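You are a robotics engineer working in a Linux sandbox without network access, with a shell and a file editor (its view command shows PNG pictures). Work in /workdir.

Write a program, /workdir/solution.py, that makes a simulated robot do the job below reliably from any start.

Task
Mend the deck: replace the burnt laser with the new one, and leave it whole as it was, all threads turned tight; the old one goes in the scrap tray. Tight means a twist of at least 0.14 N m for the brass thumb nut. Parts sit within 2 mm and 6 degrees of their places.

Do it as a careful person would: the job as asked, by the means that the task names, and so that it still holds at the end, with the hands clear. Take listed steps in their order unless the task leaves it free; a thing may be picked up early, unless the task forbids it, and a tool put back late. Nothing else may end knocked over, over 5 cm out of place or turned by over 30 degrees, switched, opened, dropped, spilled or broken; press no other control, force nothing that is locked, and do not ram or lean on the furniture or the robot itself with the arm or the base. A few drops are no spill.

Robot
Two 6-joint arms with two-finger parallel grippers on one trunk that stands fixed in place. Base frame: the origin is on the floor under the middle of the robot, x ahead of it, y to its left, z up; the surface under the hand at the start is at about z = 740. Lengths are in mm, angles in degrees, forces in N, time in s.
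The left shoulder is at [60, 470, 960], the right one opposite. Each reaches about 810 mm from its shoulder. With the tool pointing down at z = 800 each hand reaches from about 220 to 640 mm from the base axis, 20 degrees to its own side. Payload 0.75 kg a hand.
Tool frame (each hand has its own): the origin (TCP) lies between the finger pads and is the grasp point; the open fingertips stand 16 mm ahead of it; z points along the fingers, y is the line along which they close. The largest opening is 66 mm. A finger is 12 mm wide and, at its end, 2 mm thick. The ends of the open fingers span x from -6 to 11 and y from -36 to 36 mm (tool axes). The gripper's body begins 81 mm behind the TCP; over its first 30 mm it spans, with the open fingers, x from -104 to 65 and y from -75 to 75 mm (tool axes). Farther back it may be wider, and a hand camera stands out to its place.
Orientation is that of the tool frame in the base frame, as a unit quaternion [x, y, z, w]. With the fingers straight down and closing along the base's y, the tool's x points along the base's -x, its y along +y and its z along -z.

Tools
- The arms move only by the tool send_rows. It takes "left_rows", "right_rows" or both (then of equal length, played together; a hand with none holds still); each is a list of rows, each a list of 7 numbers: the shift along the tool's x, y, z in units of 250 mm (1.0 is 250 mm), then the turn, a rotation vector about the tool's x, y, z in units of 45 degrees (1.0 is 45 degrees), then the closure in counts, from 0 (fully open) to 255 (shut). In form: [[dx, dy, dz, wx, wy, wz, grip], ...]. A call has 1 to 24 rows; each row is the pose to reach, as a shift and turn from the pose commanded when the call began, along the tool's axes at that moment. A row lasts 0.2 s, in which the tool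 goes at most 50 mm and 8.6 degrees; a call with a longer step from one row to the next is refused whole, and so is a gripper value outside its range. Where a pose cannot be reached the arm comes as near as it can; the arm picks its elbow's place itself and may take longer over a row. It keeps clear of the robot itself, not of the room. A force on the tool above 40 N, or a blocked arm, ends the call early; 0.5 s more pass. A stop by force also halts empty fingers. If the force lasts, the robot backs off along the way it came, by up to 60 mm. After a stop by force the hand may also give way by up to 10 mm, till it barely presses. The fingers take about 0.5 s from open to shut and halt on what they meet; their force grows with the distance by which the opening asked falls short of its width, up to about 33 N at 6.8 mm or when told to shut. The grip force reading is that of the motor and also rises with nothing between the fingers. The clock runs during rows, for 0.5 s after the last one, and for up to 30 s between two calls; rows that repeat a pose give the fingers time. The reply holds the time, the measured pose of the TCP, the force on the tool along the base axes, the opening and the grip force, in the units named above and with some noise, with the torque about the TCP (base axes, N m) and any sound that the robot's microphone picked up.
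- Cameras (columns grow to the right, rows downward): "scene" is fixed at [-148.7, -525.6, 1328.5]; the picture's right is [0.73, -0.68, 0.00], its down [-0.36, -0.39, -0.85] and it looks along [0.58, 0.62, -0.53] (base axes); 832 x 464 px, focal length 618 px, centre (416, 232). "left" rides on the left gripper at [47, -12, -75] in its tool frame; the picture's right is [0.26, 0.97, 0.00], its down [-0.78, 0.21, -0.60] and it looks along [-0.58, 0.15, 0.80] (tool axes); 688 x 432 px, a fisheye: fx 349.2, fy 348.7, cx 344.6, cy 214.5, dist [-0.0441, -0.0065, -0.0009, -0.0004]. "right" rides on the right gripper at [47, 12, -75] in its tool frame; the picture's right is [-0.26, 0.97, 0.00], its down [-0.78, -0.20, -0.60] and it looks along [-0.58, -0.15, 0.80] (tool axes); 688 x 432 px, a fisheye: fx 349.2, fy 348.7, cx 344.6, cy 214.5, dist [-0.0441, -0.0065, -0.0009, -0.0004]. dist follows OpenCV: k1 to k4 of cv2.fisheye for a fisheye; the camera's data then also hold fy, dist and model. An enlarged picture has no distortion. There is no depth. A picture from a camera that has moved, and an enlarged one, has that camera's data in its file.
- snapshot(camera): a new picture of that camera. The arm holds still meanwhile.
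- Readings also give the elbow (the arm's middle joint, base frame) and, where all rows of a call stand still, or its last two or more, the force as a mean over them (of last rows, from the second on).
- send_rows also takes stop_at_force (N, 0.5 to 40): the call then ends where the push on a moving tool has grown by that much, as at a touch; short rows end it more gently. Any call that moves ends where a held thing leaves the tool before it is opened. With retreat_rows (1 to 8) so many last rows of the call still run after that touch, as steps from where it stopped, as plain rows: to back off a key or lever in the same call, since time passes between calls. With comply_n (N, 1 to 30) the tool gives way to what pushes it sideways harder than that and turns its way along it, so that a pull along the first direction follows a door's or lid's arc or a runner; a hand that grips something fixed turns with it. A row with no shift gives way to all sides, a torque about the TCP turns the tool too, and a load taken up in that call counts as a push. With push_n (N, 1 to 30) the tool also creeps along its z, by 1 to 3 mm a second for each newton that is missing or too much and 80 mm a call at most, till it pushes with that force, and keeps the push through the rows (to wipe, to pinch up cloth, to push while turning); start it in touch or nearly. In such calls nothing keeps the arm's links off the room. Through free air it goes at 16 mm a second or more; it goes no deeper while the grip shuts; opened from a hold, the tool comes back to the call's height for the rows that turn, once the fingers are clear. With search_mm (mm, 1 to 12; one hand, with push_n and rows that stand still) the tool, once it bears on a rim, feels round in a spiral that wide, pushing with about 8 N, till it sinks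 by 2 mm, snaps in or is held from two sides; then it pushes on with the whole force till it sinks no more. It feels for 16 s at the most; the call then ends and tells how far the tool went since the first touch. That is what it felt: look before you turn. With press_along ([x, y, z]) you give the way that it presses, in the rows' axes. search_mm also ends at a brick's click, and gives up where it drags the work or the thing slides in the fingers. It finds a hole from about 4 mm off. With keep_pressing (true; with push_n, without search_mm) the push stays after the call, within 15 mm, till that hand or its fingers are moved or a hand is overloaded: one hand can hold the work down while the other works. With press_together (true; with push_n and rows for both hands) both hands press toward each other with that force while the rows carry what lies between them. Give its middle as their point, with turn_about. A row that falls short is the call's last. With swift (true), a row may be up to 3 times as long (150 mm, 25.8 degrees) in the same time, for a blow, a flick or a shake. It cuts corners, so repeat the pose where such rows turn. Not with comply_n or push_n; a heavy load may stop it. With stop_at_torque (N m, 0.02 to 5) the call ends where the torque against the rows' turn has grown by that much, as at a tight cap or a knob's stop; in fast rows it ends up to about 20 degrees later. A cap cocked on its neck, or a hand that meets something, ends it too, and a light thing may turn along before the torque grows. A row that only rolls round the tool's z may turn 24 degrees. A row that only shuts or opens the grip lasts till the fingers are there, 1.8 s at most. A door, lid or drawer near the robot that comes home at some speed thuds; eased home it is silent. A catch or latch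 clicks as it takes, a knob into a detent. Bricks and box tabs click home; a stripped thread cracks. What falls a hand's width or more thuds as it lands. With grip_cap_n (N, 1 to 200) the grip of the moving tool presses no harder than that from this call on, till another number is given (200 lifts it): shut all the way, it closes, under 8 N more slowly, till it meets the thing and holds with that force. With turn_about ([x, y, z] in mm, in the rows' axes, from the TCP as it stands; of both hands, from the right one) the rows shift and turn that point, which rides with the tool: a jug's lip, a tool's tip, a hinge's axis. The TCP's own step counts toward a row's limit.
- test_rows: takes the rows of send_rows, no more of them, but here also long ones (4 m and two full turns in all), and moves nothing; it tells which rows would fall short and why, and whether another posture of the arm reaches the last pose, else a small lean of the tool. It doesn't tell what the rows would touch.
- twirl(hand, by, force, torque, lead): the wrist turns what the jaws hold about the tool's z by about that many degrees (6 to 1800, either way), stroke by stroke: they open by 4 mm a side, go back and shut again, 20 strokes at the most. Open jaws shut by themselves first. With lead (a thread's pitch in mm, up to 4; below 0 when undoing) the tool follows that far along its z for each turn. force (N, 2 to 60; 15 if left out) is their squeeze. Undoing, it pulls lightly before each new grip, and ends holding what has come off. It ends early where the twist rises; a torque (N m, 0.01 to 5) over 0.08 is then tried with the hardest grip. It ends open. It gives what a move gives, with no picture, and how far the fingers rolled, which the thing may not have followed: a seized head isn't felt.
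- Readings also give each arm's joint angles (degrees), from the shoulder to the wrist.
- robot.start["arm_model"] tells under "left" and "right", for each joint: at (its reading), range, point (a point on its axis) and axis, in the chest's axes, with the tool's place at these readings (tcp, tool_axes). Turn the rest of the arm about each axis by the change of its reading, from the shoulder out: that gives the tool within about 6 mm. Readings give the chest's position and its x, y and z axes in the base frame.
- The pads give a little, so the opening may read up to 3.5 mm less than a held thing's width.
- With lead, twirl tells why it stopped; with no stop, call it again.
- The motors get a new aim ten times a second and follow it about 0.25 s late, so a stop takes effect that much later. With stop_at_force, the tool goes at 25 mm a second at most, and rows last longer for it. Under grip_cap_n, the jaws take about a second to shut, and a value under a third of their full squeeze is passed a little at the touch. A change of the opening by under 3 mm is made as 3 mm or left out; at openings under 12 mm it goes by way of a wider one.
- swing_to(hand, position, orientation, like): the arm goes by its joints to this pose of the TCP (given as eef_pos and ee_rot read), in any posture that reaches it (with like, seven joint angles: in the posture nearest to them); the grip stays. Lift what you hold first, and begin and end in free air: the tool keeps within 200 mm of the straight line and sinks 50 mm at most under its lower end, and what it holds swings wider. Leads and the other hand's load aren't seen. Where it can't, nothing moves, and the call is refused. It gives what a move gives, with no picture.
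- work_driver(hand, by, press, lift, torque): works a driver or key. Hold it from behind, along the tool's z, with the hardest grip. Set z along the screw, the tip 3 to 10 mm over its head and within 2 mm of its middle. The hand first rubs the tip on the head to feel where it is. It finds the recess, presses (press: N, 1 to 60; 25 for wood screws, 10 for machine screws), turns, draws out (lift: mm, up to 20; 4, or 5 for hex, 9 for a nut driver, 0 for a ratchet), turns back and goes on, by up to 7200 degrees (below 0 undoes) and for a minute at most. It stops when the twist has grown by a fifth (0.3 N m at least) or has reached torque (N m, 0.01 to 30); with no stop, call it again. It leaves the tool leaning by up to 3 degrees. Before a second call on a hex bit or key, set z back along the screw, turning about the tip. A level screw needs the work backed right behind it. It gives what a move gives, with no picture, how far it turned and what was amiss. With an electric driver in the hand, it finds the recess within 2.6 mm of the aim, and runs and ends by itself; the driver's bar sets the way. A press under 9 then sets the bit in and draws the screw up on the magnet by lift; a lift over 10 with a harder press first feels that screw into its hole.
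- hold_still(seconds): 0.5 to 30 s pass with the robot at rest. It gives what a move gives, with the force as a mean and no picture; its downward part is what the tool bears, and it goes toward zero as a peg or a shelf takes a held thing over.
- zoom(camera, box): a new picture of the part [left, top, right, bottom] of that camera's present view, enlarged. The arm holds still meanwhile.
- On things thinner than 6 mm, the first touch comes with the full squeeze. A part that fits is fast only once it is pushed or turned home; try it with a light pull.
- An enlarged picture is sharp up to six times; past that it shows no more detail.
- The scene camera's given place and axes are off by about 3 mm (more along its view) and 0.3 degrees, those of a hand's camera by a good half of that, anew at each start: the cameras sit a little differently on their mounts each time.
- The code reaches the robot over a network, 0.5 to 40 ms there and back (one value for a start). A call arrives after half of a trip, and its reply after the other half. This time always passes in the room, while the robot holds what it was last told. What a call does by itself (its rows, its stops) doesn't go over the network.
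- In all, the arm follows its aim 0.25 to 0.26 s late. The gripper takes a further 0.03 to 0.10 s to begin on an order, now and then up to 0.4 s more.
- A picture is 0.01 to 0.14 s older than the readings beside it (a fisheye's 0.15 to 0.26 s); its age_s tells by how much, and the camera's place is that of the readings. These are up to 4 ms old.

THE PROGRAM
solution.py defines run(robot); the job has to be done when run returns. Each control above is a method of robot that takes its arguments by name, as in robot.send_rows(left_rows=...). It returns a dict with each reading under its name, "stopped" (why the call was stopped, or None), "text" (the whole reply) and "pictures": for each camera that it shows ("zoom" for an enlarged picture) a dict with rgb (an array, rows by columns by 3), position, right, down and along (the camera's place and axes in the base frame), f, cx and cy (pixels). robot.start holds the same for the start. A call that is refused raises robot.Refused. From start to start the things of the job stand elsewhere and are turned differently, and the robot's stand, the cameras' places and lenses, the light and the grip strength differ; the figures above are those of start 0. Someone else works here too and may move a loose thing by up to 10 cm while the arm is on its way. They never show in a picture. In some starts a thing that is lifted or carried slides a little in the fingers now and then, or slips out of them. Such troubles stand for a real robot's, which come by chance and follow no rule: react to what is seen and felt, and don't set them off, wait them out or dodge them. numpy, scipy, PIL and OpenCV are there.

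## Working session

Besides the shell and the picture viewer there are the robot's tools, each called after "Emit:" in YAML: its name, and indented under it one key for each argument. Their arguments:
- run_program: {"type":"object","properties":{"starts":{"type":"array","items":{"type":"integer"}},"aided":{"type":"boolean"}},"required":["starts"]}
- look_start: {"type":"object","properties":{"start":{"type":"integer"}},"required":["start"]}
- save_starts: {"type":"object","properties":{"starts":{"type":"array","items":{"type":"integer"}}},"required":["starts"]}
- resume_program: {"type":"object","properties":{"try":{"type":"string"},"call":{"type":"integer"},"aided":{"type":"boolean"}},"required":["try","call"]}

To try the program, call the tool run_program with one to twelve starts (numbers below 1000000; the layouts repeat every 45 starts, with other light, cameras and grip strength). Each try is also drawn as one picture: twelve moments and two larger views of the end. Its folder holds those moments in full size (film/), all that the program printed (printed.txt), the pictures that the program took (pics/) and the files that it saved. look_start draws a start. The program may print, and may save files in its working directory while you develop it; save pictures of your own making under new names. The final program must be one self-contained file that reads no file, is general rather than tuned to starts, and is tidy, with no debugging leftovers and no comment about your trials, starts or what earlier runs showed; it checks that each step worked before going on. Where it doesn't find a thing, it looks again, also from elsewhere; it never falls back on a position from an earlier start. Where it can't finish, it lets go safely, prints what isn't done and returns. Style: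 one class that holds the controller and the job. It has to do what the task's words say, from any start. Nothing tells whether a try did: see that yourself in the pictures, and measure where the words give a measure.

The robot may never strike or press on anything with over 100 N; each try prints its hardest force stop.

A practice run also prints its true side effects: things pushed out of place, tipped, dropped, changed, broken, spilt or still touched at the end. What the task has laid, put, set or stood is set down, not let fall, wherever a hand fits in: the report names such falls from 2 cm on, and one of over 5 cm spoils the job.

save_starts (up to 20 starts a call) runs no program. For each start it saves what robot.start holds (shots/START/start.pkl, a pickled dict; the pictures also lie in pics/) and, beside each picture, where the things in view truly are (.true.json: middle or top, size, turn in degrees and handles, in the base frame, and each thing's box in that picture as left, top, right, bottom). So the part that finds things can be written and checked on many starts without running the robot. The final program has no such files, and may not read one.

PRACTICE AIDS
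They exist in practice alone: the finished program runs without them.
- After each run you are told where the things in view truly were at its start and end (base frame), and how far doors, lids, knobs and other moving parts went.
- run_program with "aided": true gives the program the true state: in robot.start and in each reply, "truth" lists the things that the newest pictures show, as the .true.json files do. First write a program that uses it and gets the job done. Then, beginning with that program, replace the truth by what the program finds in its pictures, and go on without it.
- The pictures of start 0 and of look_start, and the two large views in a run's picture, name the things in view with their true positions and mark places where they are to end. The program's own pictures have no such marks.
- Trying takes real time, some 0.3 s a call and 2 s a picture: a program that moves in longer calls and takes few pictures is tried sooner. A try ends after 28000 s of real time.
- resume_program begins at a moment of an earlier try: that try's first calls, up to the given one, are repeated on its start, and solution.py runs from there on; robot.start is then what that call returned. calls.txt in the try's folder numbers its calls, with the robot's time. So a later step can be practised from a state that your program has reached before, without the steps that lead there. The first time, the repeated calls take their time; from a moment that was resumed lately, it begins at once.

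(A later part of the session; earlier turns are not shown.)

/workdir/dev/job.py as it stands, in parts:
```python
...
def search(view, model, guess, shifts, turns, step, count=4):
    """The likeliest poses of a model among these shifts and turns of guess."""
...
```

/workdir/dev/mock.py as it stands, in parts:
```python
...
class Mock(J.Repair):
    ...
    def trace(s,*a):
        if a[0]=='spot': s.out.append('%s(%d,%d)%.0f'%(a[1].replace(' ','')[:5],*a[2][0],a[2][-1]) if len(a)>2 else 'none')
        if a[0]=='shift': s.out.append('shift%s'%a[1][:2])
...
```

```bash
cd /workdir; sed -n 850,1270p dev/job.py
```

```text
    def hulls(self, things, margin=1):
        return [apply(self.place(thing), corners(np.add(thing.half, margin), thing.top))
                for thing in things if self.place(thing) is not None]

    def learn(self, hand, seen):
        """Shares a sighting (the tool in the deck's frame) between the deck's place and the joints' offsets."""
        def changed(step):
            """Step: the deck's shift and turn, the change of both arms' bias, and this arm's passing offsets."""
            deck = frame((*step[:2], 0)) @ self.deck @ frame(rotation=yaw(step[2]))
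            return deck, (self.bias + step[3:15].reshape(2, 6))[HANDS.index(hand)] + step[15:]

        def error(step):
            deck, offset = changed(step)
            gap = inv(deck @ seen) @ self.forward(hand, q + offset)
            return np.r_[gap[:3, 3], rotvec(gap[:3, :3])]

        q, implied = self.joints(hand), self.tool(hand) @ inv(seen)
        moved = inv(self.deck) @ implied
        if hand in self.sighted and (norm(moved[:2, 3]) > 14 or abs(heading(moved)) > 4):
            self.relocate(implied)
        doubt = block_diag(self.doubt + np.diag(np.r_[.4, .4, .15, np.full(12, .02)] ** 2),
                           np.diag(np.square([.1, .25, .45, .35, .35, .35])))
        step = np.zeros(21)
        for _ in range(3):
            rest = error(step)
            slope = np.transpose([error(step + nudge) - rest for nudge in np.eye(21) * .01]) / .01
            gain = doubt @ slope.T @ inv(slope @ doubt @ slope.T)
            step = gain @ (slope @ step - rest)
        self.doubt = (doubt - gain @ slope @ doubt)[:15, :15]
        self.deck, self.offset[hand] = changed(step)
        self.bias += step[3:15].reshape(2, 6)
        self.sighted.add(hand)

    def relocate(self, pose, doubt=(4, 4, 1.5)):
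        self.deck = flat(pose)
        self.doubt[:3], self.doubt[:, :3] = 0, 0
        self.doubt[:3, :3] = np.diag(np.square(doubt))

    def see_deck(self, hand):
        """Fits the deck in a picture and learns from it where the hand truly is."""
        self.rest()
        narrow, wide = (8, 3, 4, (5, 5, 5, 1, 1, 2), .45), (115, 30, 5, (10, 10, 10, 4, 4, 4), .5)
        for reach, swing, step, doubt, least in (narrow, wide) if hand in self.sighted else (wide,):
            view = self.zoom(hand, apply(self.deck, corners(DECK_HALF, 22, 22)), 8 + reach / 2)
            view = without(view, self.hulls([thing for thing in self.things if thing is self.held[hand]
                                             or thing is self.bridge and thing.seated]))
            guesses = search(view, OUTLINE, self.deck, grid(reach, step), spins(OUTLINE, swing, step), step)
            pose, score = best_fit(view, DECK, guesses + [self.deck], step + 3, doubt)
            self.trace("deck", hand, reach, score, (inv(self.deck) @ pose)[:3, 3], rotvec((inv(self.deck) @ pose)[:3, :3]))
            if score > least:
                self.learn(hand, inv(pose) @ self.tool(hand))
                return
        self.lost_deck = True
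        raise RuntimeError("the deck is not where it was")

    def see(self, hand, thing, reach=8, swing=8, guess=None):
        """Looks for a thing near where it should be; gives its pose or None."""
        self.rest()
        guess = self.place(thing) if guess is None else guess
        view = self.zoom(hand, apply(guess, corners(np.add(thing.half, reach), thing.top)), 8)
        if thing is self.held[hand]:
            view["hidden"] = view["whole"]
        elif self.held[hand] is not None:
            view = without(view, self.hulls([self.held[hand]]))
        if tilt(guess) < 20:
            turns = spins(thing.rough, swing * (not thing.round), thing.step)
            guesses = search(view, thing.rough, guess, grid(reach, thing.step), turns, thing.step)
            pose, score = best_fit(view, thing.edges, guesses + [guess], thing.step, thing.doubt)
        else:
            view, turns = tinted(view, thing), [frame(rotation=guess[:3, :3])]
            guesses = search(view, thing.body, frame(guess[:3, 3]), grid(reach, 1.5), turns, 1.5)
            pose, score = best_fit(view, thing.body, guesses, 1.5, (1.5, 1.5, 1.5, 1.5, 1.5, 1.5))
        self.trace("see", thing.name, score, (inv(guess) @ pose)[:3, 3] if score else 0, rotvec((inv(guess) @ pose)[:3, :3]) if score else 0)
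        if score < (.25 if tilt(guess) >= 20 else .33 if thing.round else .45):
            return None
        thing.pose = pose
        if thing is self.held[hand]:
            self.hold[hand] = inv(self.tool(hand)) @ pose
        return pose

    def overview(self, hand):
        """A wide picture, with the known things masked. Notes where the mat is bare and what has been moved."""
        view = self.zoom(hand)
        for thing in self.things:
            if thing.pose is not None and not thing.seated and thing is not self.tray and self.holder(thing) is None:
                warm, shows = warmth(view, apply(flat(thing.pose), grid(np.add(thing.half, 9), CELL)))
                if np.mean(shows & (warm < self.blue)) > .95:
                    self.misplace(thing)
        view = without(view, self.hulls(self.things, 3) + [apply(self.deck, corners(np.add(DECK_HALF, 3), 32))])
        warm, shows = warmth(view, CELLS)
        slant = norm(CELLS - view["pose"][:3, 3], axis=2) / (view["pose"][2, 3] - MAT)
        shows &= slant < 2.2
        if shows.sum() > 1000:
            self.blue = min(np.percentile(warm[shows], 8) + .15, -.12)
        self.bare |= shows & (warm < self.blue)
        covered = (shows & (slant < 1.45) & (warm > self.blue + .05)) & self.mat(-6)
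        self.bare[cv2.dilate(cv2.erode(covered, np.ones((3, 3))), np.ones((5, 5))) > 0] = 0
        return view

    def mat(self, margin):
        """The cells within the mat's outline, widened by a margin."""
        cells = np.zeros_like(self.bare)
        cover(cells, CELLS[cv2.erode(self.bare, np.ones((5, 5))) > 0], 1)
        return (cv2.dilate if margin > 0 else cv2.erode)(cells, np.ones([2 * int(abs(margin) / CELL) + 1] * 2))

    def scan(self, view, thing):
        """Searches a wide picture for a thing that lies anywhere on the mat."""
        shifts = grid((258, 480), thing.step)
        points = apply(BENCH, shifts)
        warm, shows = warmth(view, points + [0, 0, thing.top])
        on_mat = sample(self.mat(9), (points[..., 1::-1] - CELLS[0, 0, 1::-1]) / CELL) > 0
        shifts = shifts[shows & on_mat & (warm > self.blue)]
        if len(shifts) == 0:
            return None
        guesses = search(view, thing.rough, BENCH, shifts, spins(thing.rough, 180, thing.step), thing.step, 8)
        pose, score = best_fit(view, thing.edges, guesses, thing.step, thing.doubt)
        self.trace("scan", thing.name, len(shifts), score, pose[:3, 3] if score else 0, heading(pose) if score else 0)
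        return pose if score > .5 else None

    def find_deck(self):
        """Finds the deck with the scene camera or, failing that, with the hands' cameras."""
        def views():
            level = (6, 6, .01, .01, .01, 4)
            if self.deck is None:
                yield prepare(self.robot.start["pictures"]["scene"]), level, (6, 6, .5)
            for hand in HANDS:
                self.park(hand)
            yield prepare(self.robot.snapshot(camera="scene")["pictures"]["scene"]), level, (6, 6, .5)
            for hand in HANDS:
                for x, y in ((350, 120), (380, 10)):
                    self.perch(hand, frame((x, y * SIDE[hand], 0), yaw(-50 * SIDE[hand]) @ DOWN), 210)
                    yield self.zoom(hand), (10, 10, 10, 4, 4, 4), (15, 15, 3)

        for view, doubt, spread in views():
            guesses = search(view, OUTLINE, BENCH, grid((200, 260), 6), spins(OUTLINE, 45, 6), 6)
            pose, score = best_fit(view, CHASSIS, guesses, 8, doubt)
            self.trace("find deck", score, pose[:3, 3], heading(pose))
            if score > .47:
                self.relocate(pose, spread)
                self.lost_deck = False
                return
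        raise RuntimeError("the deck is not to be seen")

    def lookouts(self):
        """Poses from which, taken together, the hands see all of the mat."""
        for x, y, side in ((-20, 280, 90), (-60, 120, 90), (-110, 200, 0), (20, 170, 180)):
            for hand in HANDS:
                pose = frame(self.deck[:3, 3] + [x, y * SIDE[hand], 0])
                yield hand, frame(self.vantage(hand, pose, 200)[:3, 3], yaw(-side * SIDE[hand]) @ DOWN)

    def perch(self, hand, pose, height):
        """Takes a hand to a lookout; an empty one opens wide, so that its fingers hide little."""
        if self.held[hand] is None:
            self.grip[hand] = 0.0
        self.travel(hand, pose, height)

    def gaze(self, hand, point, height, swing=0):
        """Takes a hand to where its camera sees a point, from the shoulder's side or swung round from it."""
        rotation = yaw(self.inverse(hand, frame(point, DOWN))[0] + swing)
        spot = self.vantage(hand, frame(point - 55 * rotation[:, 0]), height)[:3, 3]
        self.perch(hand, frame(spot, rotation @ DOWN), height)

    def rounds(self, near):
        """Takes the hands to one lookout after another, beginning at a given place; names the hand each time."""
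        for swing in (0, -90, 90) * (near is not None):
            hand = self.nearest(frame(near))
            self.gaze(hand, near, 200, swing)
            yield hand
        for hand, pose in self.lookouts():
            self.perch(hand, pose, 200)
            yield hand

    def find(self, thing):
        """Looks for a thing that stands upright somewhere on the mat."""
        for hand in self.rounds(thing.near):
            thing.pose = self.scan(self.overview(hand), thing)
            if thing.pose is not None:
                return
        raise RuntimeError(f"the {thing.name} is not to be seen")

    def twins(self, thing):
        return self.hulls([other for other in self.things if other.half == thing.half and other is not thing])

    def leads(self, thing):
        """Places where a part that has gone astray may lie."""
        tried = []
        for hand in self.rounds(thing.near):
            view = tinted(without(self.zoom(hand), self.twins(thing)), thing)
            points = apply(BENCH, grid((258, 480), 3.5) + 20 * UP)
            warm, shows = warmth(view, points)
            shows &= (warm > (.2 if thing.hues else -.2)) & (points[..., 0] < self.leaflet + 5)
            shows &= norm((points - thing.near)[..., :2], axis=2) < (400 if thing.round else 140 + 50 * self.setbacks)
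            for point in suspects(view, thing, points[shows]):
                if len(tried) < 8 and all(norm(point - other) > 20 for other in tried):
                    tried.append(point)
                    yield point

    def examine(self, thing, point):
        """Looks at a place from three sides; gives the pose of a part that lies there, in any way, and its score."""
        hand, views = self.nearest(frame(point)), []
        for swing in (-75, 75, 0):
            self.gaze(hand, point, 115, swing)
            view = self.zoom(hand, point + corners([max(thing.half) + 34] * 2, 12, -12), 4)
            views.append(tinted(without(view, self.twins(thing)), thing))
        pose, score = recognise(views, thing, point, self.random)
        # A part neither sinks into other things nor floats over them.
        points = apply(pose, thing.body[:, :3])
        gap, height = clearance(points, self.obstacles(thing)), points[:, 2].min() - MAT
        self.trace("examine", thing.name, point, score, middle(thing, pose), tilt(pose), "gap", gap, height)
        return pose, score - .04 * max(-4 - gap, -7 - height, min(gap, height) - 6, 0)

    def retrace(self, thing):
        """Finds a part that has fallen, rolled or been moved, and how it lies."""
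        finds = []
        for point in chain([(*thing.near[:2], MAT + 15)], self.leads(thing)):
            pose, score = self.examine(thing, np.array(point))
            if score > .35 and norm((middle(thing, pose) - point)[:2]) > 22:
                pose, score = self.examine(thing, middle(thing, pose))
            finds.append((score, pose))
            if score > .56:
                break
        score, pose = max(finds, key=lambda find: find[0])
        if score < .48:
            raise RuntimeError(f"the {thing.name} is not to be seen")
        # The clip looks the same from both ends; it is taken to have turned the lesser way.
        thing.pose = pose @ frame(rotation=yaw(180 * (thing is self.clip and pose[:3, 0] @ thing.bearing < 0)))

    def misplace(self, thing):
        """Notes that a thing is no longer known to be where it was."""
        thing.near, thing.bearing = middle(thing, self.place(thing)), self.place(thing)[:3, 0]
        self.held = {hand: None if other is thing else other for hand, other in self.held.items()}
        thing.pose, thing.seated = None, False

    # ---- handling

    def grasp(self, thing, flip=0):
        """The tool's pose in the frame of a part that it grips."""
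        along, y, z = thing.grip
        return frame((0, y, z), yaw(thing.side + flip) @ DOWN) @ frame((-along, 0, 0))

    def landing(self, thing, hold):
        """How best to set a part down from a hold, as nearly upright as the hand can lean.

        Gives the cost and, in the part's frame, the directions that point down as it touches and as it then lies.
        """
        choices, flanks = [], [(1, side) for side in sideways(thing) if abs(side[:2]) @ thing.half < 20]
        for turns, face in [(0, -UP), (2, UP), *flanks]:
            x, y, z = hold[:3, :3] @ face
            lean = np.clip(np.degrees(np.arctan2(x, z)), -32, 43)
            roll = np.clip(np.degrees(np.arctan2(-y, np.hypot(x, z))), -20, 20)
            down = hold[:3, :3].T @ pitch(lean) @ turn((1, 0, 0), roll) @ UP
            cost = 100 * turns * (thing is not self.burnt) + 3.5 * angle_between(down, face) + .3 * np.hypot(lean, roll)
            choices.append((cost, down, face))
        return min(choices, key=lambda choice: choice[0])

    def obstacles(self, thing):
        """The blocks, each drawn on downwards, that make up all but this thing."""
        owners = [(self.place(other), other.blocks) for other in self.things if other is not thing]
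        owners.append((self.deck, DECK_BLOCKS))
        blocks = [(inv(pose @ frame((x, y, top - 30))), (*half, 30))
                  for pose, blocks in owners if pose is not None for x, y, *half, top in blocks]
        return tuple(map(np.array, zip(*blocks)))

    @staticmethod
    def crowding(thing, place, pose, obstacles):
        """What it costs that a hand round a part comes near other things or near what the part lies on."""
        width = breadth(thing, inv(place) @ pose)
        points = apply(pose, np.vstack([fingers(width), fingers(width + 11), HOUSING]))
        level = points[:, 2].min() - apply(place, thing.body[:, :3])[:, 2].min()
        return 8 * max(3 - clearance(points, obstacles), 1.5 - level, 0)

    def best_grasp(self, hand, thing, place):
        """The cost and the tool's pose of the least awkward way for a hand to take a part that lies there."""
        choices, obstacles = [], self.obstacles(thing)
        for flip in (0, 180):
            pose, cost = self.leaned(hand, place @ self.grasp(thing, flip), EASY if thing is self.burnt else REACH)
            choices += [(cost + flip / 90, pose)] * (pose is not None)
        if not thing.seated:
            choices += [(30 + cost + .4 * tilt(pose @ frame(rotation=DOWN)), pose)
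                        for cost, pose in makeshifts(thing, place) if self.feasible(hand, pose)]
            crowded = [(self.crowding(thing, place, pose, obstacles), cost, pose) for cost, pose in choices]
            choices = [(2 * crowding + cost + self.landing(thing, inv(pose) @ place)[0]
                        + self.random.uniform(0, 10 * self.setbacks), pose)
                       for crowding, cost, pose in crowded if crowding < 60]
        return min(choices, key=lambda choice: choice[0], default=(np.inf, None))

    def choose_grasp(self, thing, wanted, urge):
        """The hand and the grasp with which to take a part; urge: what it costs not to use the wanted hand."""
        choices, place = [], self.place(thing)
        for hand in HANDS:
            cost, pose = self.best_grasp(hand, thing, place)
            if pose is not None and self.held[hand] is None:
                choices.append((cost + urge * (hand != wanted), hand, inv(place) @ pose))
        if not choices:
            raise RuntimeError(f"the {thing.name} is out of reach")
        self.trace("grasp", thing.name, [(round(c[0]), c[1], tilt(place @ c[2] @ frame(rotation=DOWN)).round()) for c in choices])
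        return min(choices, key=lambda choice: choice[0])[1:]

    def sight(self, hand, thing, reach):
        """Makes sure of a thing's place from where the hand is."""
        if thing.seated:
            self.see_deck(hand)
        elif self.see(hand, thing, reach, 1.5 * reach) is None:
            self.misplace(thing)
            raise RuntimeError(f"the {thing.name} is not where it was")

    def straddle(self, hand, thing, grasp):
        """Brings the open fingers down round a part."""
        def goal(height=0):
            pose = self.place(thing) @ grasp
            way = np.cross(pose[:3, 1], np.cross(UP, pose[:3, 1]))
            return frame(height * way / way[2]) @ pose

        self.grip[hand] = 255 * max(0, 1 - (breadth(thing, grasp) + 11) / 66)
        self.travel(hand, goal(40))
        self.sight(hand, thing, 14)
        self.glide(hand, goal(apply(self.place(thing), thing.body[:, :3])[:, 2].max() - goal()[2, 3] + 22), 12)
        self.sight(hand, thing, 8)
        self.glide(hand, goal(1), 5, ease=True)
        self.settle(hand, goal(), 1.1, 1.5, 1.3, tries=6)
        if norm(self.miss(hand, goal())[:3]) > 3.5:
            raise RuntimeError(f"the fingers did not get round the {thing.name}")

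    def clasp(self, hand, thing, press=None):
        self.jaws(hand, 0, press)
        self.trace("clasp", thing.name, self.width(hand))
        if not -4 < self.width(hand) - breadth(thing, inv(self.place(thing)) @ self.tool(hand)) < 1.5:
            raise RuntimeError(f"the fingers missed the {thing.name}")

    def lift(self, hand, thing):
        """Lifts the part that the fingers have closed on and sees how it sits in them."""
        self.hold[hand] = inv(self.tool(hand)) @ self.place(thing)
        self.held[hand], thing.seated = thing, False
        self.glide(hand, raised(self.tool(hand), thing.entry + 7), 4)
        self.see(hand, thing)

    def pick(self, thing, wanted, urge=38):
        if self.place(thing) is None:
            self.retrace(thing)
        try:
            hand, grasp = self.choose_grasp(thing, wanted, urge)
            self.straddle(hand, thing, grasp)
            self.clasp(hand, thing)
        except RuntimeError:
            if self.setbacks and thing.pose is not None and not thing.seated:
                self.misplace(thing)
            raise
        self.lift(hand, thing)
        return hand

    def let_go(self, hand, thing):
        """Opens the fingers and draws them up off a part."""
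        thing.pose, self.held[hand] = self.place(thing), None
        self.jaws(hand, breadth(thing, inv(self.hold[hand])) + 8)
        self.glide(hand, raised(self.tool(hand), 22), 6)

    def put(self, hand, goal):
        """Sets the held part down with the tool at goal."""
        thing = self.held[hand]
        self.glide(hand, raised(goal, 10), 15)
        self.glide(hand, raised(goal, -2.5), 4)
        self.trace("put", thing.name, self.miss(hand, goal))
        if self.miss(hand, goal)[2] < -5:
            raise RuntimeError(f"something lies under the {thing.name}")
        self.let_go(hand, thing)
        if tilt(thing.pose) > 8 or self.see(hand, thing) is None:
            self.misplace(thing)
            self.retrace(thing)

    def room(self, thing):
        """The cells that a part and the fingers may cover: the bare mat, and a little beyond its edges."""
        free = self.bare | (self.mat(21) & ~self.mat(-3))
        for hull in self.hulls([other for other in self.things if other is not thing], 4):
            cover(free, hull, 0)
        cover(free, apply(self.deck, corners(np.add(DECK_HALF, 5), 0)), 0)
        return free

    def free_spot(self, thing, hold, hand, taker, free):
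        """The tool's pose, or None, that lays a part on free cells from which the taker can best pick it up."""
        here, obstacles, other = self.place(thing), self.obstacles(thing), HANDS[1 - HANDS.index(hand)]
        room = cv2.distanceTransform(np.pad(free[1:-1, 1:-1], 1), cv2.DIST_L2, 5) * CELL
        radius = np.maximum(self.radius(hand, CELLS), self.radius(taker, CELLS))
        cost = (.04 * norm((CELLS - here[:3, 3])[..., :2], axis=2) + .2 * np.maximum(radius - 550, 0)
                + .15 * np.maximum(300 - CELLS[..., 0], 0) + 6 * (1 - self.mat(-30))
                + .12 * np.maximum(620 - self.radius(other, CELLS), 0) * (taker == hand))
        usable = (self.mat(-15) > 0) & (self.radius(hand, CELLS) < REACH - 5) & (radius < REACH + 60)
        usable &= CELLS[..., 0] < self.leaflet - 80
        choices = []
        for angle in range(-150, 181, 30):
            touching, lying = (laid(thing, yaw(angle) @ here[:3, :3], down) for down in self.landing(thing, hold)[1:])
            gap = cv2.erode(room, footprint(thing, lying[:3, :3]))
            merit = np.minimum(gap, 20) - 10 * (gap < 5) - cost - .04 * abs(angle)
            merit = np.where(usable & (gap > 0), merit, -np.inf).ravel()
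            for cell in np.argsort(-merit)[:np.isfinite(merit).sum():13]:
                spot = frame(CELLS.reshape(-1, 3)[cell])
                goal = spot @ touching @ inv(hold)
                if self.feasible(hand, goal) and self.crowding(thing, goal @ hold, goal, obstacles) < 20:
                    choices.append((merit[cell] - min(self.best_grasp(taker, thing, spot @ lying)[0], 300), goal))
                    break
        self.trace("spot", thing.name, *[((goal @ hold)[:2, 3], heading(goal @ hold), tilt(goal @ hold), merit) for merit, goal in sorted(choices, key=lambda c: c[0])[-1:]])
        return max(choices, key=lambda choice: choice[0], default=(0, None))[1]

    def plan_spot(self, thing, hold, hand, taker):
        """Like free_spot. The bridge is hardest to place, so room is kept for it while it is still to come off."""
        free, goal = self.room(thing), None
        if self.bridge.seated and not self.new.seated and thing is not self.bridge:
            carrier, carried = self.nearest(self.seat(self.bridge)), inv(self.grasp(self.bridge))
            kept, rest = self.free_spot(self.bridge, carried, carrier, carrier, free), free.copy()
            if kept is not None:
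                cover(rest, apply(kept @ carried, corners(np.add(self.bridge.half, 4), 0)), 0)
                goal = self.free_spot(thing, hold, hand, taker, rest)
        return self.free_spot(thing, hold, hand, taker, free) if goal is None else goal

    def bare_spot(self, thing, hold, hand, taker):
        """The tool's pose, or None, that lays a part on a spot which has just been looked at."""
        lookouts = [pose for owner, pose in self.lookouts() if owner == hand]
        for _ in range(8):
            goal, bare = self.plan_spot(thing, hold, hand, taker), self.bare.copy()
            if goal is None and not lookouts:
                break
```

```bash
cd /workdir; sed -n 1270,1700p dev/job.py
```

```text
                break
            if goal is None:
                self.perch(hand, lookouts.pop(0), 200)
            elif self.held[hand] is None:
                self.gaze(hand, goal[:3, 3], 170)
            else:
                self.travel(hand, goal)
            self.overview(hand)
            lost = CELLS[bare > self.bare]
            self.trace("lost", len(lost), goal is not None and int(np.sum(norm((lost - goal[:3, 3])[:, :2], axis=1) < max(thing.half) + 22)))
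            if goal is not None and np.all(norm((lost - goal[:3, 3])[:, :2], axis=1) > max(thing.half) + 22):
                break
        return goal

    def set_aside(self, hand, taker):
        """Lays the held part on the mat for the taker."""
        thing, hold = self.held[hand], self.hold[hand]
        self.rise(hand)
        self.overview(hand)
        goal = self.bare_spot(thing, hold, hand, taker)
        if goal is None:
            raise RuntimeError(f"there is no room for the {thing.name}")
        try:
            self.put(hand, goal)
        except RuntimeError:
            if self.held[hand] is not None:
                cover(self.bare, apply(goal @ hold, corners(thing.half, thing.top)), 0)
            raise

    def make_room(self, hand):
        """Looks for the bridge's spot beforehand, as it hides that once it is held; moves parts that are in the way."""
        self.empty_hands()
        for thing in (self.new, *self.nuts):
            if self.bare_spot(self.bridge, inv(self.grasp(self.bridge)), hand, hand) is not None:
                return
            taker = self.nearest(self.seat(thing))
            self.set_aside(self.pick(thing, taker), taker)

    def held_square(self, hand):
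        thing = self.held[hand]
        error = self.grasp(thing) @ self.hold[hand]
        return norm(error[:3, 3]) < 6 and norm(rotvec(error[:3, :3])[:2 if thing.round else 3]) < 7

    def fetch(self, thing, wanted):
        """Gets a part squarely into the wanted hand, by way of the mat where need be."""
        for count in range(1, 7):
            hand = self.holder(thing) or self.pick(thing, wanted, 38 * count)
            if hand == wanted and (thing is self.burnt or self.held_square(hand)):
                return
            self.set_aside(hand, wanted)
        raise RuntimeError(f"the {thing.name} does not sit squarely in the fingers")

    def height(self, thing, pose=None):
        """How far a part is above its seat."""
        return (inv(self.seat(thing)) @ (self.place(thing) if pose is None else pose))[2, 3]

    def insert(self, hand, rest=0.0):
        """Lines the held part up over its seat and lowers it till it lies rest above it."""
        thing = self.held[hand]
        spin = heading(self.grasp(thing) @ self.hold[hand]) if thing.round else 0

        def goal(height):
            return raised(self.seat(thing), height) @ frame(rotation=yaw(spin)) @ inv(self.hold[hand])

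        self.travel(hand, goal(0), CARRY + 5)
        self.see(hand, thing)
        self.see_deck(hand)
        self.glide(hand, goal(thing.entry + 6), 6, ease=True)
        dip = np.eye(6)[1] * np.degrees(1 / self.radius(hand, self.seat(thing)[:3, 3]))  # lowers the part by 1 mm
        for attempt in range(5):
            self.see_deck(hand)
            if attempt < 2 and self.see(hand, thing) is None:
                raise RuntimeError(f"the {thing.name} is not to be seen in the fingers")
            # The last few millimetres are left to the shoulder alone, which does not jerk.
            hover = self.forward(hand, self.inverse(hand, goal(thing.entry - 1)) - 4.5 * dip)
            point = self.hold[hand][:3, 3]
            if norm(self.miss(hand, hover, point)[:2]) < .5:
                break
            self.settle(hand, hover, .45, 1.3, .9, point)
        self.trace("hover", self.miss(hand, hover, point))
        for depth in (1, 3):
            wanted = self.joints(hand) + (self.height(thing) - thing.entry + depth) * dip
            self.send(hand, [self.lead(hand, wanted, np.eye(6)[1], .5)] * 2)
        self.trace("arc", self.miss(hand, goal(0), point))
        self.glide(hand, goal(rest - 1.5), 2)
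        self.rest()
        self.trace("down", thing.name, self.miss(hand, goal(rest), point))
        if rest + 2.4 < self.height(thing) < thing.entry - 1.5:
            # A part that is caught in the mouth of its seat finds its own way once the fingers are loosened.
            low = raised(self.tool(hand), rest + .5 - self.height(thing))
            self.jaws(hand, self.width(hand) + 7)
            self.glide(hand, low, 2)
            self.jaws(hand, 0)
            self.see(hand, thing)
            self.trace("loosened", self.height(thing))
        if self.height(thing) > rest + 2.4:
            raise RuntimeError(f"the {thing.name} did not enter its seat")

    def snap_home(self, hand):
        """Pushes the clip down till it is heard to snap; else lets it go, as it may have slid in the fingers."""
        for force in (19, 24, 29):
            self.rows(hand, np.zeros((7, 6)), None, push_n=force)
            self.trace("push", force, self.height(self.clip), self.state["text"][-60:])
            if "snap" in self.state["text"]:
                return
        self.let_go(hand, self.clip)
        raise RuntimeError("the clip did not snap home")

    def check_seated(self, hand, thing):
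        self.see_deck(hand)
        pose = self.see(hand, thing)
        if pose is not None:
            error = inv(self.seat(thing)) @ pose
            if norm(error[:2, 3]) < 1.8 and error[2, 3] < 2.5 and norm(rotvec(error[:3, :3])) < 5:
                return
        self.misplace(thing)
        raise RuntimeError(f"the {thing.name} does not sit in its place")

    # ---- the nuts

    @staticmethod
    def standing(thing):
        """How far a nut on its stud stands over its seat."""
        return max(THREAD - thing.turned, 0) / 450

    def centre_on(self, hand, thing, along=1.0):
        """Centres the open fingers on a nut on its stud; the deck may have slid meanwhile."""
        height = self.standing(thing)
        guess = raised(self.seat(thing), height)
        pose = self.see(hand, thing, 6, guess=guess)
        if pose is None:
            raise RuntimeError(f"the {thing.name} is not between the fingers")
        ray = pose[:3, 3] + [0, 0, thing.top] - (self.tool(hand) @ self.mount[hand])[:3, 3]
        shift = (pose - guess)[:3, 3]
        self.deck = frame(shift - shift[2] * ray / ray[2]) @ self.deck
        angle = heading(inv(self.deck) @ self.tool(hand))
        goal = self.seat(thing) @ frame((0, 0, thing.grip[2] + height + 1), yaw(angle) @ DOWN) @ frame((-along, 0, 0))
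        self.settle(hand, goal, 1.2, 1.8, 1.8)

    def wind_back(self, hand, thing, angle):
        """Opens the fingers and rolls the wrist to this angle for a new grip on a nut."""
        self.jaws(hand, 2 * thing.half[0] + 14)
        self.roll(hand, angle)
        self.centre_on(hand, thing)

    def unscrew(self, thing):
        """Undoes a nut and lifts it off. Near the thread's end it is tried with a lift before each new grip."""
        hand = self.nearest(self.seat(thing))
        self.straddle(hand, thing, raised(self.grasp(thing), self.standing(thing) + 1))
        for _ in range(12):
            self.wind_back(hand, thing, ROLL)
            self.clasp(hand, thing, 0 if thing.turned < 400 else None)
            start = self.aimed(hand)[5]
            self.roll(hand, -ROLL if thing.turned > 200 else -100)
            thing.turned -= (start - self.aimed(hand)[5]) * (self.width(hand) > 18)
            if thing.turned < 70:
                thing.turned, low = 0.0, self.tool(hand)
                hold = inv(low) @ raised(self.seat(thing), self.standing(thing))
                self.glide(hand, raised(low, 15), 4)
                self.see_deck(hand)
                self.trace("nut height", self.height(thing, self.tool(hand) @ hold))
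                if self.height(thing, self.tool(hand) @ hold) > 11:
                    self.held[hand], self.hold[hand], thing.seated = thing, hold, False
                    self.see(hand, thing)
                    return
                self.glide(hand, low, 4)
                self.see_deck(hand)
        raise RuntimeError(f"the {thing.name} does not come off")

    def screw_down(self, hand, thing):
        """Runs a nut that sits on its stud down until the twist rises."""
        for _ in range(11):
            self.clasp(hand, thing, .3 if thing.turned < 800 else None)
            start = self.joints(hand)[5]
            self.roll(hand, ROLL, 23.9 if thing.turned < 1300 else 14.1, stop_at_torque=.08)
            thing.turned += (self.joints(hand)[5] - start) * (self.width(hand) > 18)
            self.trace("stroke", thing.turned, self.width(hand), self.twist(hand), self.tool(hand)[2, 3] - MAT, bool(self.state["stopped"]))
            if self.state["stopped"] and thing.turned > 1500:
                return
            self.wind_back(hand, thing, -ROLL)
        raise RuntimeError(f"the {thing.name} does not take its thread")

    def twist(self, hand):
        return -self.reading(hand)[:3, 2] @ self.state[hand + "_torque"]

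    def inch(self, hand):
        """Turns the wrist a little further and gives the twist against it."""
        self.roll(hand, self.aimed(hand)[5] + 2.5)
        return self.twist(hand)

    def tighten(self, hand, thing):
        """Turns a seated nut on by small steps while the twist is measured, with no load on the fingertips."""
        self.jaws(hand, 2 * thing.half[0] + 14)
        self.roll(hand, self.inverse(hand, self.seat(thing) @ self.grasp(thing))[5] - 30)
        self.see_deck(hand)
        self.centre_on(hand, thing, 2)
        friction = np.clip(np.mean([self.inch(hand) for _ in range(4)]), .01, .05)
        self.clasp(hand, thing)
        twists, reached = [0, 0], 0
        while len(twists) < 30 and reached < TWIST:
            twists.append(self.inch(hand) - friction)
            reached = max(reached, np.mean(twists[-3:]) * (self.width(hand) > 18))
        self.trace("tighten", friction, reached, np.array(twists[2:]), self.width(hand), self.state[hand + "_ft_force"][2])
        self.rows(hand, [], self.aim[hand], 2 * thing.half[0] + 8)
        self.glide(hand, raised(self.tool(hand), 22), 6)
        if reached < TIGHT:
            raise RuntimeError(f"the {thing.name} is not tight yet")

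    # ---- the job

    def survey(self):
        self.find_deck()
        for hand in HANDS:
            self.travel(hand, frame((230, 200 * SIDE[hand], 0), DOWN), 210)
            self.calibrate(hand)
            pose = self.vantage(hand, self.deck, 170)
            self.travel(hand, pose, 170)
            self.calibrate(hand)
            self.see_deck(hand)
            self.travel(hand, next(pose for h, pose in self.lookouts() if h == hand), 200)
            self.calibrate(hand)
            view = self.overview(hand)
            for thing in (self.tray, self.new):
                if thing.pose is None:
                    thing.pose = self.scan(view, thing)
                    view = without(view, self.hulls([thing], 3))
                    if thing.pose is not None and self.nearest(thing.pose) != hand:  # seen from too far to be exact
                        self.misplace(thing)
        self.leaflet = CELLS[cv2.erode(self.bare, np.ones((5, 5))) > 0][:, 0].max() + 20
        self.home = self.deck
        self.trace("leaflet", self.leaflet - self.deck[0, 3])
        for thing in (self.tray, self.new):
            if thing.pose is None:
                self.find(thing)

    def shortfall(self, shift):
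        """How far from its shoulder the hardest seat lies once the deck is shifted."""
        seats = np.array([self.seat(thing)[:3, 3] + shift for thing in (*self.nuts, self.bridge, self.burnt)])
        return np.min([self.radius(hand, seats) for hand in HANDS], 0).max()

    def drag(self, target):
        """Slides the deck on the mat by its bridge."""
        def strain(hand, pose):
            return self.radius(hand, pose[:3, 3])

        hand = min(HANDS, key=lambda hand: max(strain(hand, self.deck), strain(hand, target)))
        farthest = max(self.deck, target, key=partial(strain, hand)) @ frame(self.bridge.seat)
        pose = self.leaned(hand, farthest @ frame((0, 12 * SIDE[hand], 0)) @ self.grasp(self.bridge), EASY)[0]
        if pose is None:
            raise RuntimeError("the deck is out of reach")
        self.straddle(hand, self.bridge, inv(farthest) @ pose)
        self.clasp(hand, self.bridge)
        held = inv(self.tool(hand)) @ self.deck
        try:
            self.glide(hand, target @ inv(held), 4, ease=True)
            self.jaws(hand, 2 * self.bridge.half[0] + 10)
        finally:
            self.relocate(self.tool(hand) @ held)
        self.rise(hand)
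        self.see_deck(hand)

    def draw_near(self):
        """Slides the deck towards the robot where the arms would work too near their full reach."""
        free = self.bare.copy()
        cover(free, apply(self.deck, corners(np.add(DECK_HALF, 14), 0)), 1)
        for hull in self.hulls([thing for thing in self.things if not thing.seated], 2):
            cover(free, hull, 0)
        outline = apply(self.deck, corners(np.add(DECK_HALF, 3), 0))

        def clear(shift):
            swept = np.zeros_like(free)
            cover(swept, np.vstack([outline, outline + shift]), 1)
            return (swept > free).sum() < 6

        if self.shortfall(0) > 568:
            shifts = sorted(grid(130, 5).reshape(-1, 3),
                            key=lambda shift: max(self.shortfall(shift), 550) + .1 * norm(shift))
            shift = next(filter(clear, shifts), np.zeros(3))
            self.trace("shift", shift, self.shortfall(0), self.shortfall(shift))
            if self.shortfall(shift) < self.shortfall(0) - 8:
                self.drag(frame(shift) @ self.deck)
        if self.shortfall(0) > 590:
            raise RuntimeError("the deck is out of reach")

    def put_back(self):
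        for tolerance in (12, 20):
            if norm((self.home - self.deck)[:3, 3]) > tolerance or abs(heading(inv(self.home) @ self.deck)) > 6:
                self.drag(self.home)
        if norm((self.home - self.deck)[:3, 3]) > 25:
            raise RuntimeError("the deck is not back in its place")

    def take_off(self, thing):
        if thing.seated and self.bridge.seated and self.shortfall(0) > 590:
            self.draw_near()
        hand = self.nearest(self.seat(thing))
        if thing.seated and thing.round:
            self.unscrew(thing)
        elif thing.seated and thing is self.bridge:
            self.make_room(hand)
        self.set_aside(self.holder(thing) or self.pick(thing, hand), hand)

    def scrap(self):
        def goal():
            hold, spot = self.hold[hand], frame(raised(self.tray.pose, 5.5)[:3, 3])
            down = self.landing(self.burnt, hold)[1]
            choices, obstacles = [], self.obstacles(self.burnt)
            for angle in range(-180, 180, 10):
                place = spot @ laid(self.burnt, yaw(angle) @ self.place(self.burnt)[:3, :3], down)
                pose, cost = self.leaned(hand, place @ inv(hold))
                if pose is not None:
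                    cost += self.crowding(self.burnt, place, pose, obstacles) + .03 * abs(angle)
                    choices.append((cost, pose))
            if not choices:
                raise RuntimeError("the scrap tray is out of reach")
            return min(choices, key=lambda choice: choice[0])[1]

        if self.tray.pose is None:
            self.find(self.tray)
        hand = self.nearest(self.tray.pose)
        self.fetch(self.burnt, hand)
        self.travel(hand, goal())
        self.sight(hand, self.tray, 20)
        self.travel(hand, goal())
        self.put(hand, goal())
        off_centre = np.abs(middle(self.burnt, inv(self.tray.pose) @ self.burnt.pose)[:2])
        if np.any(off_centre + 10 > self.tray.half):
            raise RuntimeError("the burnt laser is not in the scrap tray")

    def install(self, thing):
        hand = self.nearest(self.seat(thing))
        if not thing.seated:
            self.fetch(thing, hand)
            self.insert(hand)
            if thing is self.clip:
                self.snap_home(hand)
            self.let_go(hand, thing)
            thing.seated = True
        self.check_seated(hand, thing)

    def fasten(self, thing):
        hand = self.nearest(self.seat(thing))
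        if thing.seated:
            self.straddle(hand, thing, raised(self.grasp(thing), self.standing(thing) + 1))
        else:
            self.fetch(thing, hand)
            self.insert(hand, 5)
            self.held[hand], thing.seated, thing.turned = None, True, 0.0
        try:
            self.screw_down(hand, thing)
        except RuntimeError:
            if self.width(hand) < 12 and thing.turned < 500:  # the fingers have met a bare stud
                self.misplace(thing)
            raise
        self.tighten(hand, thing)

    def recover(self):
        """Frees the hands from the work after a step has gone wrong."""
        for hand in HANDS:
            if hand not in self.parked:
                if self.held[hand] is None and self.grip[hand] > 250:
                    self.jaws(hand, self.width(hand) + 10)
                self.rise(hand)
        if self.lost_deck:
            self.find_deck()

    def attempt(self, step, tries=8):
        for count in range(tries):
            try:
                self.setbacks = count
                if count:
                    self.recover()
                step()
                return True
            except (RuntimeError, ValueError, self.robot.Refused) as trouble:
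                print(f"{self.state['time']:.0f} s: {trouble}")
        return False

    def empty_hands(self):
        for hand in HANDS:
            if self.held[hand] is not None:
                self.set_aside(hand, hand)

    def withdraw(self):
        for hand in HANDS:
            self.park(hand)

    def steps(self):
        covers, fittings = (*self.nuts, self.bridge, self.clip), (self.new, self.clip, self.bridge)
        return [("find the deck and the parts", self.survey), ("draw the deck within reach", self.draw_near),
                *[(f"take off the {thing.name}", partial(self.take_off, thing)) for thing in covers],
                ("put the burnt laser in the scrap tray", self.scrap),
                *[(f"fit the {thing.name}", partial(self.install, thing)) for thing in fittings],
                *[(f"fasten the {thing.name}", partial(self.fasten, thing)) for thing in self.nuts],
                ("push the deck back", self.put_back)]

    def work(self):
        steps = self.steps()
        while steps and self.attempt(steps[0][1]):
            steps.pop(0)
        self.attempt(self.empty_hands, 3)
        self.attempt(self.withdraw, 3)
        print("Not done: " + "; ".join(name for name, _ in steps) if steps else "The deck is mended.")


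def run(robot):
    Repair(robot).work()
```

```bash
cd /workdir; sed -n 1,12p runs/059_start143/trace.txt; echo ...; sed -n 125,175p runs/059_start143/trace.txt; ls runs/059_start143; ls runs/059_start143/pics | tail -30
```

```text
   0.0 #0 ===== survey
   0.0 #0 find deck 0.6 [515.73 -98.58 748.  ] 0.06
   6.8 #6 calibrate left 0.82 [ 0.57  0.15 -1.56]
  10.3 #9 deck left 115 0.71 [-5.22 14.24 -5.49] [-0.54  4.43  0.46]
  10.3 #9     est [520.51 -96.54] -0.14 true ([515.0, -90.0], 0.0) [-2.33  1.09 -1.03  3.88 -2.49 -2.01]
  13.9 #12 scan scrap tray 1317 0.79 [516.15  62.9  737.88] 154.2
  13.9 #12 scan new laser 3443 0.56 [ 498.75 -288.46  748.28] 60.46
  23.5 #16 calibrate right 0.77 [-2.22 -0.05 -0.47]
  27.1 #19 deck right 115 0.8 [ 2.99 12.51 -0.15] [-0.15 -1.53  0.63]
  27.1 #19     est [521.81 -94.86] -0.16 true ([515.0, -90.0], 0.0) [-1.44  0.46 -0.56  1.06  1.   -0.86]
  31.4 #22 scan new laser 10295 0.73 [ 492.18 -291.26  748.03] 60.51
  31.4 #22 leaflet 125.19
...
 316.0 #232 grasp burnt laser [(38, 'right', np.float64(0.0))]
 320.5 #236 deck right 8 0.75 [-0.29  0.13 -0.4 ] [-0.1  -0.05 -0.09]
 320.5 #236     est [ 450.56 -163.39] 0.72 true ([452.0, -159.0], 2.0) [-1.47 -0.3   0.52  1.94  1.17 -0.19]
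 322.9 #239 deck right 8 0.69 [-0.04 -0.52  0.28] [ 0.11 -0.01  0.04]
 322.9 #239     est [ 450.55 -163.58] 0.78 true ([452.0, -159.0], 2.0) [-1.4  -0.19  0.36  1.84  1.29 -0.09]
 324.6 #240 settle 0 [ 0.21  0.69  0.88  0.04 -0.05  0.04]
 325.8 #241 clasp burnt laser 31.0
 328.1 #244 see burnt laser 0.82 [ 0.35  0.36 -0.05] [0.86 0.21 0.02]
 330.4 #247 spot burnt laser (array([366.,  22.]), np.float64(1.098489292882946), np.float64(1.0997051951487419e-14), np.float64(4.779249337044201))
 334.2 #250 lost 0 0
 336.9 #252 put burnt laser [ 0.22  1.12  0.77  0.23 -0.03 -0.33]
 340.4 #256 see burnt laser 0.83 [-0.01  0.75 -0.15] [1.09 0.28 0.06]
 340.4 #256 grasp burnt laser [(0, 'left', np.float64(1.0)), (83, 'right', np.float64(5.0))]
 351.1 #261 see burnt laser 0.83 [ 3.63 -2.16 -2.25] [-0.41 -0.75  0.89]
 354.0 #264 see burnt laser 0.83 [-1.07  0.98  0.22] [ 0.11 -0.02 -0.09]
 355.6 #265 settle 0 [ 0.08  0.24 -0.52  0.14  0.04 -0.02]
 357.2 #266 clasp burnt laser 31.0
 359.6 #269 see burnt laser 0.82 [ 0.09 -0.81 -0.04] [-0.28  0.01 -0.01]
 364.1 #273 see scrap tray 0.73 [ 7.03 -4.14 -1.33] [0.01 0.04 0.24]
 368.3 #276 put burnt laser [-1.81  0.66 -5.88  0.37  0.41 -0.01]
 368.3 #276 !!!!! recover [('new laser', [488.0, -283.0, 756.0], -29.0, 0), ('clamp bridge', [408.0, -309.0, 755.0], -28.0, 0), ('laser clip', [379.0, -351.0, 754.0], -118.0, 0), ('brass thumb nut', [402.0, -23.0, 754.0], -42.0, 0), ('brass thumb nut', [550.0, -319.0, 754.0], 4.0, 0), ('burnt laser', [508.0, 76.0, 760.0], -68.0, 0), ('drive deck chassis', [452.0, -159.0, 778.0], -88.0, 0)]
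 372.2 #281 see scrap tray 0.71 [-0.58  0.27 -0.03] [ 0.    0.07 -0.13]
 376.5 #284 put burnt laser [-2.94  1.48 -5.81  0.46  0.51 -0.14]
 376.5 #284 !!!!! recover [('new laser', [488.0, -283.0, 756.0], -29.0, 0), ('clamp bridge', [408.0, -309.0, 755.0], -28.0, 0), ('laser clip', [379.0, -351.0, 754.0], -118.0, 0), ('brass thumb nut', [402.0, -23.0, 754.0], -42.0, 0), ('brass thumb nut', [550.0, -319.0, 754.0], 4.0, 0), ('burnt laser', [510.0, 74.0, 760.0], -68.0, 0), ('drive deck chassis', [452.0, -159.0, 779.0], -88.0, 0)]
 381.5 #290 see scrap tray 0.71 [-0.1   0.15  0.01] [-0.    0.06  0.09]
 385.9 #293 put burnt laser [-2.73  0.54 -5.56  0.46  0.66 -0.05]
 385.9 #293 !!!!! recover [('new laser', [488.0, -283.0, 756.0], -29.0, 0), ('clamp bridge', [408.0, -309.0, 755.0], -28.0, 0), ('laser clip', [379.0, -351.0, 754.0], -118.0, 0), ('brass thumb nut', [402.0, -23.0, 754.0], -42.0, 0), ('brass thumb nut', [550.0, -319.0, 754.0], 4.0, 0), ('burnt laser', [510.0, 75.0, 760.0], -67.0, 0), ('drive deck chassis', [452.0, -159.0, 778.0], -88.0, 0)]
 389.7 #298 see scrap tray 0.71 [-0.17 -0.23  0.1 ] [-0.    0.07 -0.06]
 394.0 #301 put burnt laser [-1.94  0.54 -5.7   0.1   0.36  0.02]
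 394.0 #301 !!!!! recover [('new laser', [488.0, -283.0, 756.0], -29.0, 0), ('clamp bridge', [408.0, -309.0, 755.0], -28.0, 0), ('laser clip', [379.0, -351.0, 754.0], -118.0, 0), ('brass thumb nut', [402.0, -23.0, 754.0], -42.0, 0), ('brass thumb nut', [550.0, -319.0, 754.0], 4.0, 0), ('burnt laser', [509.0, 76.0, 760.0], -67.0, 0), ('drive deck chassis', [452.0, -159.0, 778.0], -88.0, 0)]
 398.8 #307 see scrap tray 0.72 [-0.71  0.18  0.01] [-0.    0.08 -0.05]
 403.1 #310 put burnt laser [-1.48  1.93 -5.55  0.52  0.35 -0.21]
 403.1 #310 !!!!! recover [('new laser', [488.0, -283.0, 756.0], -29.0, 0), ('clamp bridge', [408.0, -309.0, 755.0], -28.0, 0), ('laser clip', [379.0, -351.0, 754.0], -118.0, 0), ('brass thumb nut', [402.0, -23.0, 754.0], -42.0, 0), ('brass thumb nut', [550.0, -319.0, 754.0], 4.0, 0), ('burnt laser', [509.0, 74.0, 760.0], -67.0, 0), ('drive deck chassis', [452.0, -159.0, 779.0], -88.0, 0)]
 407.7 #316 see scrap tray 0.71 [-0.13  0.12  0.32] [-0.    0.03  0.13]
 412.2 #319 put burnt laser [-1.87  1.66 -5.48  0.34  0.49  0.17]
 412.2 #319 !!!!! recover [('new laser', [488.0, -283.0, 756.0], -29.0, 0), ('clamp bridge', [408.0, -309.0, 755.0], -28.0, 0), ('laser clip', [379.0, -351.0, 754.0], -118.0, 0), ('brass thumb nut', [402.0, -23.0, 754.0], -42.0, 0), ('brass thumb nut', [550.0, -319.0, 754.0], 4.0, 0), ('burnt laser', [509.0, 74.0, 760.0], -67.0, 0), ('drive deck chassis', [452.0, -159.0, 779.0], -88.0, 0)]
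 417.3 #325 see scrap tray 0.72 [-0.02  0.1  -0.22] [-0.    0.04  0.01]
 421.6 #328 put burnt laser [-2.07  2.46 -8.3   0.47  0.83 -0.12]
 421.6 #328 !!!!! recover [('new laser', [488.0, -283.0, 756.0], -29.0, 0), ('clamp bridge', [408.0, -309.0, 755.0], -28.0, 0), ('laser clip', [379.0, -351.0, 754.0], -118.0, 0), ('brass thumb nut', [402.0, -23.0, 754.0], -42.0, 0), ('brass thumb nut', [550.0, -319.0, 754.0], 4.0, 0), ('burnt laser', [510.0, 73.0, 760.0], -66.0, 0), ('drive deck chassis', [452.0, -159.0, 778.0], -88.0, 0)]
 426.6 #334 see scrap tray 0.72 [-0.75  0.26 -0.11] [-0.01  0.04  0.06]
 430.7 #337 put burnt laser [-2.02  1.94 -8.4   0.5   0.52  0.06]
 430.7 #337 ===== empty_hands
 433.5 #340 spot burnt laser (array([435., 109.]), np.float64(23.946877672658278), np.float64(5.947139429001917e-15), np.float64(16.42466795084939))
 437.6 #344 lost 0 0
 440.4 #346 put burnt laser [ 0.74  1.35 -0.6   0.09  0.1   0.09]
 443.9 #350 see burnt laser 0.82 [ 0.45 -0.1  -3.57] [ 0.47 -0.44 -0.03]
 443.9 #350 ===== withdraw
calls.pkl
calls.txt
film
film.png
log.pkl
pics
printed.txt
solution.py
trace.txt
324_scene.json
324_scene.png
329_zoom.json
329_zoom.png
333_scene.json
333_scene.png
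337_zoom.json
337_zoom.png
341_scene.json
341_scene.png
346_zoom.json
346_zoom.png
350_scene.json
350_scene.png
355_zoom.json
355_zoom.png
359_scene.json
359_scene.png
364_zoom.json
364_zoom.png
368_scene.json
368_scene.png
373_zoom.json
373_zoom.png
379_zoom.json
379_zoom.png
383_zoom.json
383_zoom.png
390_zoom.json
390_zoom.png
```

```bash
cd /workdir; python3 - <<'E'
import glob,re,numpy as np,collections
d=collections.defaultdict(list)
for f in sorted(glob.glob('runs/0[45]*_start*/trace.txt')):
    prev=''
    seen=set()
    for l in open(f):
        m=re.search(r'put (.*?) \[(.*)\]',l)
        if m:
            v=[float(x) for x in m.group(2).split()]
            k=m.group(1)+(' tray' if 'scrap tray' in prev else '')
            d[k].append((v[2],f.split('/')[1]))
        if 'est' not in l: prev=l
for k,v in d.items():
    z=np.array([a for a,_ in v])
    print(k,len(z),np.percentile(z,[0,5,25,50,75,95,100]).round(1),[ (a,b) for a,b in v if a<-3][:14])
E
grep -h "scan scrap tray" runs/05[6-9]_start*/trace.txt | awk '{print}' | cut -c1-100; cat dev/t6.py | head -50
```

```text
left nut 32 [-1.5 -1.2 -0.5 -0.2  0.3  0.8  0.9] []
right nut 32 [-1.2 -0.6 -0.   0.4  0.5  1.1  1.4] []
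bridge 36 [-13.  -12.7  -0.5   0.    0.3   0.8   1.6] [(-4.13, '056_start114'), (-12.93, '058_start143'), (-12.63, '058_start143'), (-12.66, '058_start143'), (-13.05, '058_start143'), (-12.41, '058_start143')]
clip 34 [-2.5 -0.9 -0.4 -0.3  0.1  0.5  0.8] []
burnt laser 13 [-0.6 -0.3  0.3  0.8  1.1  1.9  2.1] []
burnt laser tray 35 [-8.4 -6.6 -2.  -0.   0.6  1.2  3. ] [(-5.88, '059_start143'), (-5.81, '059_start143'), (-5.56, '059_start143'), (-5.7, '059_start143'), (-5.55, '059_start143'), (-5.48, '059_start143'), (-8.3, '059_start143'), (-8.4, '059_start143')]
new laser 18 [-0.7 -0.5 -0.   0.2  0.7  1.8  2.3] []
  13.8 #12 scan scrap tray 1129 0.69 [377.82 115.52 747.46] 179.37
  15.5 #12 scan scrap tray 1256 0.56 [375.31 212.7  747.95] -81.78
  14.3 #12 scan scrap tray 1300 0.65 [410.12  58.32 748.15] 102.91
  14.2 #12 scan scrap tray 1329 0.69 [536.35 119.55 746.96] -0.42
  14.8 #12 scan scrap tray 1290 0.72 [380.96 222.05 748.08] 179.6
  15.5 #12 scan scrap tray 1179 0.7 [482.08 275.74 747.95] -0.1
  15.4 #12 scan scrap tray 1250 0.76 [455.78 210.51 746.42] -100.23
  14.3 #12 scan scrap tray 1413 0.53 [507.79  66.75 747.64] -22.79
 358.5 #266 scan scrap tray 864 0.22 [493.14  38.29 748.06] -26.8
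 363.1 #269 scan scrap tray 1391 0.31 [521.45  58.55 747.99] 152.95
 371.2 #273 scan scrap tray 1040 0.62 [491.06  65.17 748.27] 62.73
 380.1 #281 scan scrap tray 976 0.13 [494.45  20.02 748.  ] -176.81
 384.9 #284 scan scrap tray 1414 0.29 [520.57  59.55 747.96] 153.12
 392.9 #288 scan scrap tray 1044 0.61 [490.81  65.59 747.76] -117.13
 401.9 #296 scan scrap tray 992 0.12 [491.7   19.91 748.02] 176.31
 406.6 #299 scan scrap tray 1411 0.29 [520.67  59.69 747.98] -27.03
 414.6 #303 scan scrap tray 1038 0.62 [490.92  65.72 747.74] -117.18
 423.6 #311 scan scrap tray 975 0.11 [491.29  19.91 748.02] -4.32
 428.3 #314 scan scrap tray 1419 0.26 [524.75  57.81 748.  ] 152.78
 436.2 #318 scan scrap tray 1037 0.62 [490.93  65.37 747.73] -117.19
 445.5 #326 scan scrap tray 925 0.12 [491.95  19.9  748.02] 176.14
 450.2 #329 scan scrap tray 1413 0.29 [520.79  59.55 747.97] 153.07
 458.3 #333 scan scrap tray 1029 0.62 [490.9   65.92 747.69] -116.9
  14.6 #12 scan scrap tray 1114 0.75 [339.55 167.03 745.18] -4.96
  14.4 #12 scan scrap tray 1498 0.84 [512.83  61.44 739.49] -25.86
  15.0 #12 scan scrap tray 1407 0.7 [477.51 172.56 746.77] 180.0
  14.7 #12 scan scrap tray 1270 0.56 [375.37 212.86 745.34] 95.58
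  14.3 #12 scan scrap tray 1139 0.74 [340.   166.69 745.88] 174.99
  13.9 #12 scan scrap tray 1317 0.79 [516.15  62.9  737.88] 154.2
  15.4 #12 scan scrap tray 1189 0.7 [482.19 276.44 748.  ] 179.83
import sys,glob,re; sys.path.insert(0,'/workdir/dev')
import lab2, job as J, numpy as np
from job import *
np.set_printoptions(precision=1,suppress=True)
t=J.tray(); out=[]
for f in sorted(glob.glob('/workdir/runs/0[345]*/trace.txt')):
    r=f.split('/')[-2]
    for l in open(f):
        m=re.search(r'#(\d+) see scrap tray (\S+)',l)
        if m:
            try: v=lab2.view(r,int(m[1])); g=v['places']['scrap tray']
            except Exception as e: continue
            if v['held']: v=without(v,[apply(v['places'][v['held']],corners((17,20),17))])
            p,s=best_fit(v,t.edges,search(v,t.rough,g,grid(20,4),spins(t.rough,30,4),4)+[g],4,t.doubt)
            out.append((float(m[2]),round(s,2),round(p[2,3]-748,1),round(tilt(p),1))); break
    lab2._c.clear()
print(' '.join('%.2f>%.2f z%.0f t%.0f,'%o for o in out))
```

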